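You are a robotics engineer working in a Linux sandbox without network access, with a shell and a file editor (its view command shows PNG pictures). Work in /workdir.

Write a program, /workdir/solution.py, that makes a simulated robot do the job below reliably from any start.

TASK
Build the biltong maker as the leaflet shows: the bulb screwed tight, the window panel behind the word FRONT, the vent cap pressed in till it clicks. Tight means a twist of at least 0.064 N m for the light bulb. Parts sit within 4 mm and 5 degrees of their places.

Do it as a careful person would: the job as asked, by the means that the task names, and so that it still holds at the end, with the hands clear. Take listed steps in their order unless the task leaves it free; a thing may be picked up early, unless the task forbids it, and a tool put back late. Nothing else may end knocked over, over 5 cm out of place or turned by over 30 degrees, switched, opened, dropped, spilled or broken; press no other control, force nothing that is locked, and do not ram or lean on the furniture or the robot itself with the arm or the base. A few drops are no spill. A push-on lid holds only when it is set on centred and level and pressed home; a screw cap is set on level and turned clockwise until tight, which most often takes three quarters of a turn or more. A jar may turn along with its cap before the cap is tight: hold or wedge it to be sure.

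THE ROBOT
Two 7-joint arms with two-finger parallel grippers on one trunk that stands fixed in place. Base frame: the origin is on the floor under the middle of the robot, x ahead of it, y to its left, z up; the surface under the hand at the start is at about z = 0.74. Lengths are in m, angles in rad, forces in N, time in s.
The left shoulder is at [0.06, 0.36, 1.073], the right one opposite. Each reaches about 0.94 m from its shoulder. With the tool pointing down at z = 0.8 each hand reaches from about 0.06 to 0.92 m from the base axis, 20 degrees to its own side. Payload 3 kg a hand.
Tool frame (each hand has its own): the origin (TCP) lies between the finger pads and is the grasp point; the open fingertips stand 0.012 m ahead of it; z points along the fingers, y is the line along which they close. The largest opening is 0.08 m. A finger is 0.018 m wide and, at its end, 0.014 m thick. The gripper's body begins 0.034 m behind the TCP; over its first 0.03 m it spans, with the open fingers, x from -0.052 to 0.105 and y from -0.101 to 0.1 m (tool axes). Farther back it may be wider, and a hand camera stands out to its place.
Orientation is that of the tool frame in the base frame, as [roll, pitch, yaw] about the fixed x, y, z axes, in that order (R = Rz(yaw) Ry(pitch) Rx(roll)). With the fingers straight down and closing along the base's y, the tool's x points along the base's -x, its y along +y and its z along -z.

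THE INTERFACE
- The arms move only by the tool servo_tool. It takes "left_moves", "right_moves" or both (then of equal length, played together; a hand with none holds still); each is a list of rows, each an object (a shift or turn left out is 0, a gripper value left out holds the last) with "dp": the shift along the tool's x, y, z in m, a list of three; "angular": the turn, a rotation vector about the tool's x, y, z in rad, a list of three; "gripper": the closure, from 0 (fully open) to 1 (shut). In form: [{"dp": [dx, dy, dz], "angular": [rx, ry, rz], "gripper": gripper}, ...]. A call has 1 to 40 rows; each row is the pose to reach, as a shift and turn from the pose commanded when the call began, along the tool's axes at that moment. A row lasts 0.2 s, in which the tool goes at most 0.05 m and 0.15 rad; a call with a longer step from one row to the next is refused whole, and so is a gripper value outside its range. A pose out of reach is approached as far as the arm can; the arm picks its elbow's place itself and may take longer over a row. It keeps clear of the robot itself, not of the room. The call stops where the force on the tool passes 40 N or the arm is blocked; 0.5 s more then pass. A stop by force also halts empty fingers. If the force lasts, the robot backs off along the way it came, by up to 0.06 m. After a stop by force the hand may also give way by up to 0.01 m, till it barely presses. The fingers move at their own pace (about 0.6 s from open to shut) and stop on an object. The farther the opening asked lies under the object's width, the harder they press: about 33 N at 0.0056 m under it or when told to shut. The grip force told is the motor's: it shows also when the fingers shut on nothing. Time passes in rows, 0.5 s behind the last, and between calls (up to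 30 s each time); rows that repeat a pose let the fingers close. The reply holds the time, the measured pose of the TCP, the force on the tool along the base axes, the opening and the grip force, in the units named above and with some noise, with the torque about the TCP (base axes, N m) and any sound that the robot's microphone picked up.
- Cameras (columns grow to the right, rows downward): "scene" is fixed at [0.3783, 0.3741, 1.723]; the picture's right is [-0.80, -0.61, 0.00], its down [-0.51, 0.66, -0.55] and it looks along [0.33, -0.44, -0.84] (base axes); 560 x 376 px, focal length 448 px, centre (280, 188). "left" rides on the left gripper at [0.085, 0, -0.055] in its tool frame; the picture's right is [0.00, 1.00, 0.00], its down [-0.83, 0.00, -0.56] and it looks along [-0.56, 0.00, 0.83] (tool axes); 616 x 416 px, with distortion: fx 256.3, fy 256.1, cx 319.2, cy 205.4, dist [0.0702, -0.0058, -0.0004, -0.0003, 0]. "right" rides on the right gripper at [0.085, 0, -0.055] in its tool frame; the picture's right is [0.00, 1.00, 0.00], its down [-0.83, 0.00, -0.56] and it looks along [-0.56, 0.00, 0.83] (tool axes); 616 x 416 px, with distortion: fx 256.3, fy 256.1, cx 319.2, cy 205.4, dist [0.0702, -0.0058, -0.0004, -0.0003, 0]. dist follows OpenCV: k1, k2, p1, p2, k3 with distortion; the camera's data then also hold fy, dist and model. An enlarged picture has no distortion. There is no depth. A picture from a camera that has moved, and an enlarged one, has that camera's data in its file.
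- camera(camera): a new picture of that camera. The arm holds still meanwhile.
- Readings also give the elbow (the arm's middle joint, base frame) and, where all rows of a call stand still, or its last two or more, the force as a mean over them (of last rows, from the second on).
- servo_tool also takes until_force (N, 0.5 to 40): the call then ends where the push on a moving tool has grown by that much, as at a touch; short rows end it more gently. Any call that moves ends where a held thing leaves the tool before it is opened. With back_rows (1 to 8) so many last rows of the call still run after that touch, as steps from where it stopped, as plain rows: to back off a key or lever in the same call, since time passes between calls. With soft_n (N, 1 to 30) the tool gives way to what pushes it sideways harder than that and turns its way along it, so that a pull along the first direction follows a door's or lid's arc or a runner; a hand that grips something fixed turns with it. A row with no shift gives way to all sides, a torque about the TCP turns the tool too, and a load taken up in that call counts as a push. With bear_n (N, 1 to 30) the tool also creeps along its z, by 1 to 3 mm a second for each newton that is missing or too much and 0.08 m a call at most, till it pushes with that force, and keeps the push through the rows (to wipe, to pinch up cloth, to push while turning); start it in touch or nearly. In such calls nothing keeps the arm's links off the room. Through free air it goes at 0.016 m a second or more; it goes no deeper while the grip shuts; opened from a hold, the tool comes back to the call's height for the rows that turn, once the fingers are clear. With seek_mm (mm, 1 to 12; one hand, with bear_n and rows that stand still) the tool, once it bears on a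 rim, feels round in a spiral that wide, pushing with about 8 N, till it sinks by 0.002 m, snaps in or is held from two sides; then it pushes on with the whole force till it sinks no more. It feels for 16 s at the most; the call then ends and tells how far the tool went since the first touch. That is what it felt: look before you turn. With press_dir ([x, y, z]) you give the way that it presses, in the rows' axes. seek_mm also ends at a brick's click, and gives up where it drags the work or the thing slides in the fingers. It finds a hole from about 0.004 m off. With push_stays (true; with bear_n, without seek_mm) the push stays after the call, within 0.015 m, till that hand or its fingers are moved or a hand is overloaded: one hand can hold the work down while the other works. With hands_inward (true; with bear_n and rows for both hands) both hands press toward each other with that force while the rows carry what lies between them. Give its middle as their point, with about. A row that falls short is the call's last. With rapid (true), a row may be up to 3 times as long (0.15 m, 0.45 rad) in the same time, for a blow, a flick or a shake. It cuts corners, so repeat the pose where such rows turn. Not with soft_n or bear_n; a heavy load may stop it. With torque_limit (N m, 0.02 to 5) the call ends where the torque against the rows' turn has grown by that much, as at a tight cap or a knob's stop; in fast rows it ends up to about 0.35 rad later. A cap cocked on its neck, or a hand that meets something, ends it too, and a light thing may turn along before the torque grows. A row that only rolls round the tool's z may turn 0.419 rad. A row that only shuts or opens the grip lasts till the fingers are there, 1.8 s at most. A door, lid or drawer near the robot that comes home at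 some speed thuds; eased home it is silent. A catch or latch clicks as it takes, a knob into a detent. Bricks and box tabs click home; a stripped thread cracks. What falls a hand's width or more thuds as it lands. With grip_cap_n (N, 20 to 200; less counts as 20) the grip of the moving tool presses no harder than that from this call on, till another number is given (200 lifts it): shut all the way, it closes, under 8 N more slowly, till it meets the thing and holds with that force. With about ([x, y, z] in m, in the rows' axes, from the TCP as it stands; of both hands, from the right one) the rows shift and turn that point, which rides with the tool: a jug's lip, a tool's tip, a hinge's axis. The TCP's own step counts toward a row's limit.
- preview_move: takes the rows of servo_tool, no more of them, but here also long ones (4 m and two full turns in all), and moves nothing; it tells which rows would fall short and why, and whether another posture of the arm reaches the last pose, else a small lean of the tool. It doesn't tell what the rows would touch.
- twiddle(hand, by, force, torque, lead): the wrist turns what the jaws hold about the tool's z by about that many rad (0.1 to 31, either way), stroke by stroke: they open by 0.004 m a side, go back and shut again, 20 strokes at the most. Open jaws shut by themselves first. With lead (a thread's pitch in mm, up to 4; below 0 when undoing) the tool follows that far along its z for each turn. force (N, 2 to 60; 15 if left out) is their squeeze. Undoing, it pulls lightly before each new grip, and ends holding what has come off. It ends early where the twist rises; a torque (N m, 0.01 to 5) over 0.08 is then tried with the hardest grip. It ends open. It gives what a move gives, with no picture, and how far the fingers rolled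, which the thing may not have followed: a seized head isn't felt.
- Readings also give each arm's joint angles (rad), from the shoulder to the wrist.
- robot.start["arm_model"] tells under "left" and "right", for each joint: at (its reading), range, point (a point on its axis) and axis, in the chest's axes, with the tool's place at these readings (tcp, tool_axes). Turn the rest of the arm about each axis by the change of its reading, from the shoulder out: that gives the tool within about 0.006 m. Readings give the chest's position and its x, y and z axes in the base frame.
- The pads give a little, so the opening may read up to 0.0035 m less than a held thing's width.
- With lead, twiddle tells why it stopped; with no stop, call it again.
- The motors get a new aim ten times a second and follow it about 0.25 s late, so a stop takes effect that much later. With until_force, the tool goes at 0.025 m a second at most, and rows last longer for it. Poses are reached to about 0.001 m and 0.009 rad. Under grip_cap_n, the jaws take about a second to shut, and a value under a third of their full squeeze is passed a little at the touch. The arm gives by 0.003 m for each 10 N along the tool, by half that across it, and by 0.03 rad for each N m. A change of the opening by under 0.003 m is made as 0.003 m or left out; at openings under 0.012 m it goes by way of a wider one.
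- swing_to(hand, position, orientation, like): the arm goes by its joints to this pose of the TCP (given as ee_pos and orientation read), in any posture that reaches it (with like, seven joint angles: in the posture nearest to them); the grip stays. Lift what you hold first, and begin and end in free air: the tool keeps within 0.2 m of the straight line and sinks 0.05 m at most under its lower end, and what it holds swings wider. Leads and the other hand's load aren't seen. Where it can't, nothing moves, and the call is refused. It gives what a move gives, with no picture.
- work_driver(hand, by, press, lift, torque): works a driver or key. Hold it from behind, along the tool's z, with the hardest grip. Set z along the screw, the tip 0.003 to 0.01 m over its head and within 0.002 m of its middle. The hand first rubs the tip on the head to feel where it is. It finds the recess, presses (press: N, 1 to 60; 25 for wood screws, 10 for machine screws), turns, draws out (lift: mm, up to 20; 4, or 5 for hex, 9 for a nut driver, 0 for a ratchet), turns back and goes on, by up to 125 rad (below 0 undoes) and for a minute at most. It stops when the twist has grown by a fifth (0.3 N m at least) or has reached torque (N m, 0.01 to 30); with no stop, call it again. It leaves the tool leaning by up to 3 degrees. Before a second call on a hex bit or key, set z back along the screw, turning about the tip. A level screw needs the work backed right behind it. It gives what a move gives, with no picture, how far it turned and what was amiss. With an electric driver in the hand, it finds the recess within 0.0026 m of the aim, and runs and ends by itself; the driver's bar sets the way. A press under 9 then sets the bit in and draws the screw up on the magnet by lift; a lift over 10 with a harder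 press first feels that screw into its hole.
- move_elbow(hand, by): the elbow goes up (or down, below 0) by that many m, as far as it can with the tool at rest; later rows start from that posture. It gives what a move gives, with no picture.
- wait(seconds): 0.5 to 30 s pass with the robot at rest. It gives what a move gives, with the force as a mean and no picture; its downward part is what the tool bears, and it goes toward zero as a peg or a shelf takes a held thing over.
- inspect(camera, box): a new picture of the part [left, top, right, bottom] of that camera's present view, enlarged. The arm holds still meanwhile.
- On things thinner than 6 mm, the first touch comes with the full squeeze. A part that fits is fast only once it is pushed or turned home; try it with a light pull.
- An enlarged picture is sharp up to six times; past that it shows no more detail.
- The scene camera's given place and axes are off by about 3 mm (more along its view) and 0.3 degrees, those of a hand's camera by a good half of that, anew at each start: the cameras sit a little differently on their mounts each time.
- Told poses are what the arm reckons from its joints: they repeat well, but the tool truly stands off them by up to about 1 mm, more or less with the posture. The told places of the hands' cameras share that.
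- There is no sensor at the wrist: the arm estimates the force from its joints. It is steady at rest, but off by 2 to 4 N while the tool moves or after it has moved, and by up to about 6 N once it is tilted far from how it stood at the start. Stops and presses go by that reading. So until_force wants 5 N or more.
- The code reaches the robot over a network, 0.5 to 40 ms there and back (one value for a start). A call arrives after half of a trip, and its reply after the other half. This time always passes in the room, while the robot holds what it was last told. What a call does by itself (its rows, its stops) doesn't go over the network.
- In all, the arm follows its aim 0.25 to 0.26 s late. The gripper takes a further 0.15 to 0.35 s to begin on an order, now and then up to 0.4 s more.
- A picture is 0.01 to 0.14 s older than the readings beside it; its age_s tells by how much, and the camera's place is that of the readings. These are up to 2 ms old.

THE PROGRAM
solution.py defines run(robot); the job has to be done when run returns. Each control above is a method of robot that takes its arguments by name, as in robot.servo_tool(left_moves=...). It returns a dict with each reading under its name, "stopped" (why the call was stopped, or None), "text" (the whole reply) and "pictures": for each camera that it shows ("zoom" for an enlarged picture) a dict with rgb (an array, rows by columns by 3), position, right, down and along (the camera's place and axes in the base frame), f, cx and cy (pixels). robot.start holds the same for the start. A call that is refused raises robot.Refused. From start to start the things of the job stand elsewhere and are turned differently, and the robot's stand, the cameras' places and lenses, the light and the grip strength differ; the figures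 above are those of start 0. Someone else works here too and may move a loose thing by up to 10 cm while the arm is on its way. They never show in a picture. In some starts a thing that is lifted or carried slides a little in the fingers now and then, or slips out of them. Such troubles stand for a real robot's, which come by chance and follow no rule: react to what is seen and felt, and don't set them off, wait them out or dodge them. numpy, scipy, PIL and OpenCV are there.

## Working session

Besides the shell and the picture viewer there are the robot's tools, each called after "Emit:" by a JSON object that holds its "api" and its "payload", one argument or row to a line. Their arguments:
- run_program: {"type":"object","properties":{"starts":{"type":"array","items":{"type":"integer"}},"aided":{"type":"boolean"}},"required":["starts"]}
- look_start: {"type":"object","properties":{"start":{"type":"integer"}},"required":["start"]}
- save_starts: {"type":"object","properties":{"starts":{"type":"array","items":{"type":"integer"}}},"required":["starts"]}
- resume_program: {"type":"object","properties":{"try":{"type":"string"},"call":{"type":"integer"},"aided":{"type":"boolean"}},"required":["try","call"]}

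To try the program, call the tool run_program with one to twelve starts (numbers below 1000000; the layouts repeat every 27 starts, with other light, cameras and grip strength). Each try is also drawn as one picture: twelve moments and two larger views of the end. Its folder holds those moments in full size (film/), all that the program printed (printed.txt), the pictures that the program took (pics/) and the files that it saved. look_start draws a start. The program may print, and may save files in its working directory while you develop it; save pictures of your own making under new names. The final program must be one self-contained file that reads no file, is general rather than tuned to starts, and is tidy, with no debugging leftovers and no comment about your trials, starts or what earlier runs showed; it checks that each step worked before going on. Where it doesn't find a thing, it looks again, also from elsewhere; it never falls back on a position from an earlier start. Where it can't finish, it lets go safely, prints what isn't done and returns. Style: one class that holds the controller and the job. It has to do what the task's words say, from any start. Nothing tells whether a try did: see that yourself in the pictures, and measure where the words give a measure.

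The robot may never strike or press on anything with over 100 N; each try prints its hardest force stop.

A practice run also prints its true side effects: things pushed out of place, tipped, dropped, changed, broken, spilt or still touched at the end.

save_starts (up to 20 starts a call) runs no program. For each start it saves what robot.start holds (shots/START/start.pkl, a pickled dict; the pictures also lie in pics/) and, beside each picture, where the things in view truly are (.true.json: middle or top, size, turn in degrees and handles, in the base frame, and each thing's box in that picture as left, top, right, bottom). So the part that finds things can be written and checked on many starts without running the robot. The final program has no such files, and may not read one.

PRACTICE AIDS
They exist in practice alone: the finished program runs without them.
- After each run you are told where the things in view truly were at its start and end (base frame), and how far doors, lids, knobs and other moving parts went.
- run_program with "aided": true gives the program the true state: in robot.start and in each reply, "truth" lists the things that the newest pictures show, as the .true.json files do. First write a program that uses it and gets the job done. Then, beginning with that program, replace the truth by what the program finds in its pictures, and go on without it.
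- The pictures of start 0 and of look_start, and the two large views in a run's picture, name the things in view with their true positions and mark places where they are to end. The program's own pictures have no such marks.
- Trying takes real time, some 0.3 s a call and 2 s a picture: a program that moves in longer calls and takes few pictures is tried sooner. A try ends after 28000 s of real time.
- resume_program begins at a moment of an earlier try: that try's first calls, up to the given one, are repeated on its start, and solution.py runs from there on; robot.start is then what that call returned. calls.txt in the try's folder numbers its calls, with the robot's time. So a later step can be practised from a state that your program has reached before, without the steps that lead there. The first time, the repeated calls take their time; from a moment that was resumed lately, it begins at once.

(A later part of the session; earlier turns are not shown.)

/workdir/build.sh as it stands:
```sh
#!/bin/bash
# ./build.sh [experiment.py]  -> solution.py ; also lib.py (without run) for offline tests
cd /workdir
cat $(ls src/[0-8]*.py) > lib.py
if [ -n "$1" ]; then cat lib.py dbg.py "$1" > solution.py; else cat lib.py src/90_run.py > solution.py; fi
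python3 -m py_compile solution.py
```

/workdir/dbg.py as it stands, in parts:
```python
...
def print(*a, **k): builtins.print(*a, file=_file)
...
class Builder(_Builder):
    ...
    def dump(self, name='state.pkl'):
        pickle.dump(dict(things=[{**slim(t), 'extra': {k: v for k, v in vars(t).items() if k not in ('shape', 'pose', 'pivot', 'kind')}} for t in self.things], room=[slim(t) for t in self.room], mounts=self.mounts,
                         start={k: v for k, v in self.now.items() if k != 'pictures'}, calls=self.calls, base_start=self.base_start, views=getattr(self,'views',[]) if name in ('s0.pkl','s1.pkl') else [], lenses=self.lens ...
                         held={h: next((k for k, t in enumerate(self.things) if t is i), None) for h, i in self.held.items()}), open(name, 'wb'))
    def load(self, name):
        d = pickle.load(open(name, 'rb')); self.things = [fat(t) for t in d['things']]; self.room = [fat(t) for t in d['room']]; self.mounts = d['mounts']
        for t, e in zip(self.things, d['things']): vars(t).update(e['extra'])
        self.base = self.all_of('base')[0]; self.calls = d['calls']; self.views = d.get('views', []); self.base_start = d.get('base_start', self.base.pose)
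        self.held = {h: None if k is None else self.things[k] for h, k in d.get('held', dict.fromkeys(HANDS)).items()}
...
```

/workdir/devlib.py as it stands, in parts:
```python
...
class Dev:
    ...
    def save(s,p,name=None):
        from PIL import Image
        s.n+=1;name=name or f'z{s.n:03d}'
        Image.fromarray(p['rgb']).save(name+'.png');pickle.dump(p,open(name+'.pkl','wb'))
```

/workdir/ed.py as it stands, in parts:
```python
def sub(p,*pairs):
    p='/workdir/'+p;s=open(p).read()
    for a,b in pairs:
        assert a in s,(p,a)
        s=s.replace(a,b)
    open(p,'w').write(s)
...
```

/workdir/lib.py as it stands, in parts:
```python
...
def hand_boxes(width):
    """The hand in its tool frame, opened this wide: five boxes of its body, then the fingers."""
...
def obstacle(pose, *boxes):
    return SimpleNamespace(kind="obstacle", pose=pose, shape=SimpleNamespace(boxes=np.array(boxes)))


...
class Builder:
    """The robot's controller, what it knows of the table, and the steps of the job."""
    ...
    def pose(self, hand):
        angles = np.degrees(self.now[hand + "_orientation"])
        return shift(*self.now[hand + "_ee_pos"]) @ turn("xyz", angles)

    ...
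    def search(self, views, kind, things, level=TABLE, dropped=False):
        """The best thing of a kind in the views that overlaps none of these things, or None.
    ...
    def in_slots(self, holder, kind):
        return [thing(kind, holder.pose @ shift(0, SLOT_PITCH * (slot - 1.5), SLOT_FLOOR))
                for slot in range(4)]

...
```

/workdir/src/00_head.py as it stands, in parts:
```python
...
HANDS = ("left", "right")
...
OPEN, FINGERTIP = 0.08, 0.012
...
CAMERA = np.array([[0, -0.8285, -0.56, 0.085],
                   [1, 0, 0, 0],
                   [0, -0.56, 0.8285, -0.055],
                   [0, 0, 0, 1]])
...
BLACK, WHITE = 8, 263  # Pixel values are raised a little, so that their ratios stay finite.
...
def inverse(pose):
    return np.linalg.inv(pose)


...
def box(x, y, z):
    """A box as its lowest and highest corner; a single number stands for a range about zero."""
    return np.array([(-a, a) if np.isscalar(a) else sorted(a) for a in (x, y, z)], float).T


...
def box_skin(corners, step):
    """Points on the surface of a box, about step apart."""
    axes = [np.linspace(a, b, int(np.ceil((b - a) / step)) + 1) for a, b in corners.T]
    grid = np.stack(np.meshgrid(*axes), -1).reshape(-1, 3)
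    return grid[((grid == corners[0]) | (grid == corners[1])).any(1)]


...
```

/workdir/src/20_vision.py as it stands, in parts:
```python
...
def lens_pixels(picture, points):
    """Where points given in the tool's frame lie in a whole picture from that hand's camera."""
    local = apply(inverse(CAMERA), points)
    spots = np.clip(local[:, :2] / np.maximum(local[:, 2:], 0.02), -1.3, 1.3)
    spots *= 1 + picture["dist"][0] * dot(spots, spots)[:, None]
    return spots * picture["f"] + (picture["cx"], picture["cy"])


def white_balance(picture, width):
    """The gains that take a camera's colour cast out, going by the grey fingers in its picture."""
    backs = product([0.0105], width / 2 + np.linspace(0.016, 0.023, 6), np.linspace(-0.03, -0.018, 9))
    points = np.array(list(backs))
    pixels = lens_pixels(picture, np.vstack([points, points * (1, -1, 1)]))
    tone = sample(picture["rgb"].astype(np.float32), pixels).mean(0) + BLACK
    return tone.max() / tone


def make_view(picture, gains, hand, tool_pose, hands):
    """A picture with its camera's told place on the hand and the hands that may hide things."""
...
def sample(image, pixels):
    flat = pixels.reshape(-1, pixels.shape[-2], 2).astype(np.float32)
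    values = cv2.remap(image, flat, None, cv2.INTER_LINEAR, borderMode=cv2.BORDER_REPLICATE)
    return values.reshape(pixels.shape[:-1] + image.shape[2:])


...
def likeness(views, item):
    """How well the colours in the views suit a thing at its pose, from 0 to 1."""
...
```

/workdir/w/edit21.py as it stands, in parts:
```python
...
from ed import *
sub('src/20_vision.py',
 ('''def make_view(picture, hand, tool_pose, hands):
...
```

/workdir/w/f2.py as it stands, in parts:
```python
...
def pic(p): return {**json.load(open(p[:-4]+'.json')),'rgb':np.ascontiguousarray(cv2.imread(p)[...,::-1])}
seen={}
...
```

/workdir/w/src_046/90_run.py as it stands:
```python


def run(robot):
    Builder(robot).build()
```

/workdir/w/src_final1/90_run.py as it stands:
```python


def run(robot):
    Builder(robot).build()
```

View /workdir/w/a.png

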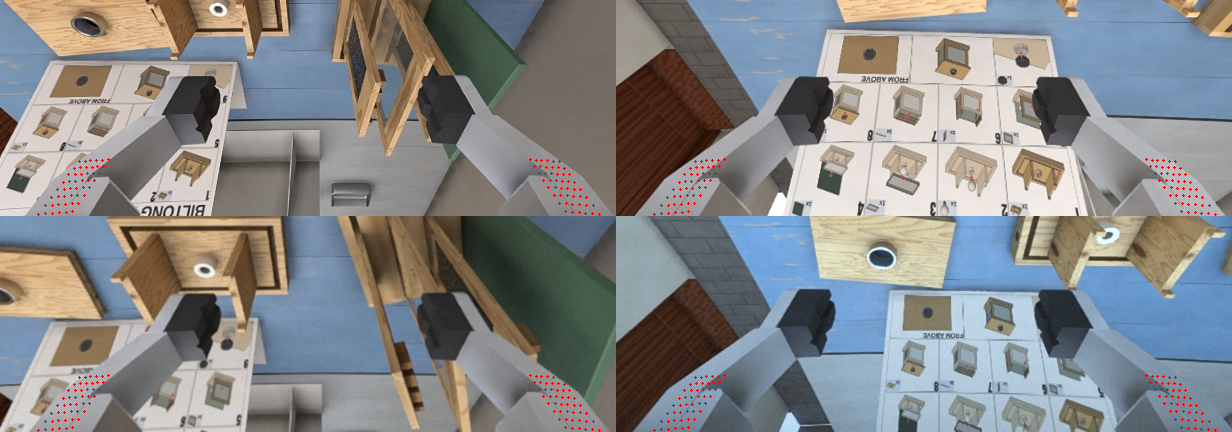

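```bash
cd /workdir && python3 - <<'EOF'
from ed import *
sub('src/20_vision.py',('''    backs = product([0.0105], width / 2 + np.linspace(0.016, 0.023, 6), np.linspace(-0.03, -0.018, 9))
    points = np.array(list(backs))
    pixels = lens_pixels(picture, np.vstack([points, points * (1, -1, 1)]))
    tone = sample(picture["rgb"].astype(np.float32), pixels).mean(0) + BLACK
''','''    flank = box((0.0105, 0.0105), (width / 2 + 0.012, width / 2 + 0.019), (-0.03, -0.018))
    points = box_skin(flank, 0.001)
    pixels = lens_pixels(picture, np.vstack([points, points * (1, -1, 1)]))
    tone = np.median(sample(picture["rgb"].astype(np.float32), pixels), 0) + BLACK
'''))
EOF
./build.sh; python3 w/f2.py; cat > w/f3.py <<'EOF'
"replay of the survey's searches on recorded overviews; G=0 leaves the balance out"
from f2 import *
import os,pickle
from multiprocessing import Pool
KINDS=('base','lid','holder','pan','rest','rod','rod','rod','cap','bulb')
def one(s):
    d,f=seen[s];gain=float(os.environ.get('B',1))
    def bright(p): p['rgb']=np.clip(p['rgb']*gain,0,255).astype('u1');return p
    st=dict(pickle.load(open('/workdir/shots/0/start.pkl','rb')));st['pictures']={h:bright(pic(f'{d}/pics/000_{h}.png')) for h in HANDS}
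    b=Builder(SimpleNamespace(start=st));views=[]
    for p,h in zip(f,('left','right','right')):
        z=bright(pic(p));cam=np.eye(4);cam[:3]=np.array([z[k] for k in('right','down','along','position')]).T;T=cam@inverse(CAMERA)
        views.append(make_view(z,b.gains[h] if os.environ.get('G')!='0' else np.ones(3),h,T,[obstacle(T,*hand_boxes(OPEN))]))
    row=[]
    for kind in KINDS:
        it=b.search(views,kind,b.things)
        if it:
            b.things.append(it);row.append((likeness(views,it),it.quality,*it.pose[:2,3]))
            if kind=='holder': b.things+=b.in_slots(it,'window')
        else: row.append((0,0,0,0))
    return s,np.array(row)
if __name__=='__main__':
    with Pool(2) as p: r=dict(p.map(one,sorted(seen)[::int(os.environ.get('N',1))]))
    S=np.array(list(r));a=np.array(list(r.values()));pickle.dump(r,open(f'/workdir/w/f3_{os.environ.get("G",1)}_{os.environ.get("B",1)}.pkl','wb'))
    for k,kind in enumerate(KINDS):
        ok=a[:,k,0]>0;print(f'{kind:7}','missing',S[~ok].tolist(),'like',np.percentile(a[ok,k,0],[0,5,50]).round(2),'q',np.percentile(a[ok,k,1],[0,5,50]).round(2))
EOF
cd w; export OMP_NUM_THREADS=1; time python3 f3.py
```

```text
88
[[-0.37  -0.     0.464  0.04 ]
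 [-0.357  0.004  0.483  0.05 ]
 [-0.334  0.009  0.513  0.055]
 [-0.298  0.014  0.542  0.061]
 [-0.286  0.017  0.604  0.066]]
base    missing [] like [0.76 0.85 0.89] q [0.57 0.64 0.71]
lid     missing [] like [0.85 0.88 0.9 ] q [0.44 0.47 0.6 ]
holder  missing [] like [0.63 0.66 0.75] q [0.47 0.51 0.62]
pan     missing [] like [0.82 0.97 0.99] q [0.41 0.44 0.54]
rest    missing [] like [0.73 0.78 0.92] q [0.28 0.31 0.38]
rod     missing [] like [0.83 0.94 0.98] q [0.32 0.35 0.42]
rod     missing [] like [0.87 0.93 0.98] q [0.26 0.32 0.37]
rod     missing [82] like [0.72 0.9  0.98] q [0.28 0.3  0.36]
cap     missing [] like [0.91 0.97 1.  ] q [0.29 0.32 0.41]
bulb    missing [] like [0.88 0.92 0.96] q [0.32 0.35 0.47]
real	3m46.974s
user	7m24.148s
sys	0m0.728s
```

```bash
cd /workdir/w; export OMP_NUM_THREADS=1; G=0 python3 f3.py
```

```text
base    missing [138] like [0.76 0.86 0.88] q [0.57 0.64 0.71]
lid     missing [] like [0.6  0.85 0.91] q [0.28 0.47 0.6 ]
holder  missing [] like [0.65 0.66 0.74] q [0.47 0.52 0.62]
pan     missing [] like [0.75 0.94 0.99] q [0.3  0.44 0.53]
rest    missing [] like [0.75 0.79 0.92] q [0.28 0.32 0.38]
rod     missing [] like [0.83 0.93 0.98] q [0.29 0.35 0.43]
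rod     missing [] like [0.87 0.94 0.98] q [0.26 0.32 0.37]
rod     missing [82, 92, 98] like [0.66 0.88 0.98] q [0.28 0.3  0.35]
cap     missing [129, 138] like [0.86 0.93 0.99] q [0.29 0.32 0.4 ]
bulb    missing [] like [0.79 0.91 0.96] q [0.32 0.35 0.47]
```

```bash
cd /workdir; ./build.sh; awk 'length>100' solution.py | head; python3 w/lint.py; wc solution.py; ls; ls tries 2>/dev/null | tail
```

```text
field never read pixel
field never read weight
field never read strength
field never read offsets
  2296  13678 114086 solution.py
__pycache__
all.txt
build.sh
dbg.py
devlib.py
e1.py
e10.py
e11.py
e12.py
e13.py
e14.py
e15.py
e16.py
e17.py
e18.py
e19.py
e2.py
e20.py
e3.py
e4.py
e5.py
e6.py
e7.py
e8.py
e9.py
ed.py
geo.py
lf.sh
lg.sh
lib.py
mk.sh
off.py
pics
runs
sheet.py
shots
solution.py
src
start0
viz.py
w
```

Emit:
{"api": "run_program", "payload": {
  "starts": [129,138]
}}

```text
start 129: the program ran to its end; ended at 915 s after 384 calls; force stops 0; side effects: none; picture: runs/047_start129/film.png
truly, at the start (base frame, m): back panel middle [0.794, 0.354, 0.866], turned 7.0 degrees; window panel middle [0.806, 0.251, 0.866], turned 7.0 degrees; gauze panel middle [0.799, 0.308, 0.865], turned 7.0 degrees; gauze panel middle [0.812, 0.205, 0.865], turned 7.0 degrees; drip pan middle [0.592, -0.321, 0.749], turned -80.0 degrees; hanging rod middle [0.541, -0.004, 0.76], turned -87.0 degrees; hanging rod middle [0.503, -0.182, 0.746], turned 90.0 degrees; hanging rod middle [0.611, 0.0, 0.76], turned -87.0 degrees; vented lid middle [0.776, -0.357, 0.758], turned 97.0 degrees; light bulb middle [0.571, 0.211, 0.78], turned -88.0 degrees; vent cap middle [0.614, -0.166, 0.752], turned -80.0 degrees; bulb stand middle [0.571, 0.211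, 0.752], turned -88.0 degrees; rod rest middle [0.576, -0.002, 0.75], turned -87.0 degrees; grooved base middle [0.745, -0.02, 0.804], turned -90.0 degrees; panel holder middle [0.804, 0.273, 0.758], turned -83.0 degrees
truly, at the end (base frame, m): back panel middle [0.812, -0.02, 0.869], turned -90.0 degrees; window panel middle [0.677, -0.021, 0.869], turned -90.0 degrees; gauze panel middle [0.744, 0.082, 0.87], turned -180.0 degrees; gauze panel middle [0.745, -0.122, 0.869], turned 0.0 degrees; drip pan middle [0.745, -0.018, 0.867], turned -90.0 degrees; hanging rod middle [0.745, -0.019, 0.971], turned -90.0 degrees; hanging rod middle [0.71, -0.02, 0.971], turned 90.0 degrees; hanging rod middle [0.779, -0.021, 0.971], turned -90.0 degrees; vented lid middle [0.745, -0.02, 0.995], turned 90.0 degrees; light bulb middle [0.744, -0.02, 0.815], turned -84.0 degrees; vent cap middle [0.745, -0.02, 1.015], turned -80.0 degrees
The biltong maker is built.

start 138: the program ran to its end; ended at 947 s after 402 calls; force stops 0; side effects: none; picture: runs/047_start138/film.png
truly, at the start (base frame, m): back panel middle [0.645, 0.294, 0.866], turned 19.0 degrees; window panel middle [0.678, 0.195, 0.866], turned 19.0 degrees; gauze panel middle [0.66, 0.25, 0.865], turned 19.0 degrees; gauze panel middle [0.693, 0.151, 0.865], turned 19.0 degrees; drip pan middle [0.541, -0.42, 0.749], turned -99.0 degrees; hanging rod middle [0.482, -0.115, 0.76], turned -89.0 degrees; hanging rod middle [0.517, -0.114, 0.76], turned -89.0 degrees; hanging rod middle [0.552, -0.114, 0.76], turned -89.0 degrees; vented lid middle [0.767, -0.49, 0.758], turned -97.0 degrees; light bulb middle [0.48, 0.084, 0.78], turned -93.0 degrees; vent cap middle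 [0.503, -0.267, 0.752], turned -95.0 degrees; bulb stand middle [0.48, 0.084, 0.752], turned -93.0 degrees; rod rest middle [0.517, -0.114, 0.75], turned -89.0 degrees; panel holder middle [0.671, 0.217, 0.758], turned -71.0 degrees; grooved base middle [0.695, -0.12, 0.804], turned -90.0 degrees
truly, at the end (base frame, m): back panel middle [0.762, -0.119, 0.869], turned -90.0 degrees; window panel middle [0.627, -0.119, 0.869], turned -90.0 degrees; gauze panel middle [0.695, -0.018, 0.869], turned -180.0 degrees; gauze panel middle [0.694, -0.222, 0.869], turned 0.0 degrees; drip pan middle [0.693, -0.119, 0.867], turned 90.0 degrees; hanging rod middle [0.66, -0.12, 0.971], turned -90.0 degrees; hanging rod middle [0.695, -0.119, 0.971], turned -90.0 degrees; hanging rod middle [0.729, -0.119, 0.971], turned 90.0 degrees; vented lid middle [0.695, -0.119, 0.995], turned -90.0 degrees; light bulb middle [0.694, -0.12, 0.815], turned -92.0 degrees; vent cap middle [0.695, -0.119, 1.015], turned -95.0 degrees
The biltong maker is built.
```

View /workdir/runs/047_start129/film.png

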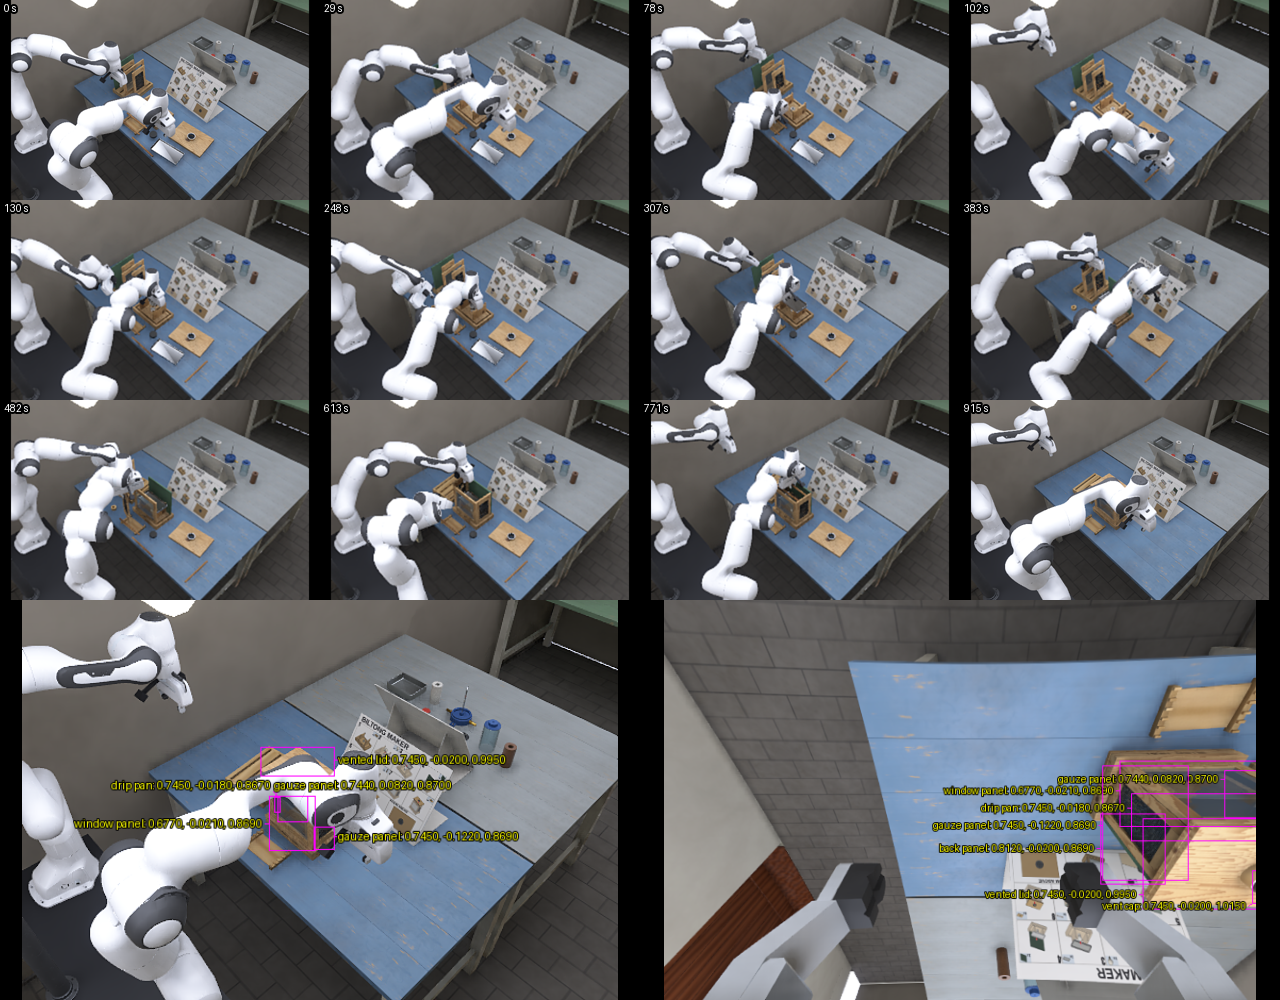

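```bash
cd /workdir; cp -r src w/src_final2; cp solution.py w/solution_final2.py; ls runs/046_start132 runs/046_start132/film
```

```text
runs/046_start132:
calls.txt
film
film.png
pics
printed.txt
solution.py

runs/046_start132/film:
00_0s.png
01_29s.png
02_83s.png
03_107s.png
04_136s.png
05_258s.png
06_305s.png
07_387s.png
08_483s.png
09_607s.png
10_759s.png
11_907s.png
```

```bash
cd /workdir; cat runs/046_start132/printed.txt; ls runs/046_start132/pics | tail -60; grep -n camera runs/046_start132/calls.txt | tail -30
```

```text
The biltong maker is built.
282_zoom.json
282_zoom.png
283_zoom.json
283_zoom.png
292_zoom.json
292_zoom.png
293_zoom.json
293_zoom.png
297_zoom.json
297_zoom.png
302_zoom.json
302_zoom.png
313_zoom.json
313_zoom.png
314_zoom.json
314_zoom.png
322_zoom.json
322_zoom.png
323_zoom.json
323_zoom.png
330_zoom.json
330_zoom.png
334_zoom.json
334_zoom.png
344_zoom.json
344_zoom.png
345_zoom.json
345_zoom.png
354_zoom.json
354_zoom.png
355_zoom.json
355_zoom.png
359_zoom.json
359_zoom.png
364_zoom.json
364_zoom.png
371_zoom.json
371_zoom.png
373_zoom.json
373_zoom.png
374_zoom.json
374_zoom.png
383_zoom.json
383_zoom.png
384_zoom.json
384_zoom.png
388_zoom.json
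388_zoom.png
392_zoom.json
392_zoom.png
400_zoom.json
400_zoom.png
402_zoom.json
402_zoom.png
403_zoom.json
403_zoom.png
408_zoom.json
408_zoom.png
409_zoom.json
409_zoom.png
```

```bash
cd /workdir; python3 -c "
from PIL import Image
ims=[Image.open(f'runs/046_start132/pics/{n}_zoom.png').convert('RGB') for n in (359,364,371,373,374,383)]
print([i.size for i in ims])
W=500
ims=[i.resize((W,int(i.size[1]*W/i.size[0]))) for i in ims]
H=max(i.size[1] for i in ims)
o=Image.new('RGB',(W*3,H*2))
for k,i in enumerate(ims): o.paste(i,((k%3)*W,(k//3)*H))
o.save('w/chk132.png')"
```

```text
[(616, 417), (616, 417), (616, 417), (616, 417), (616, 417), (616, 417)]
```

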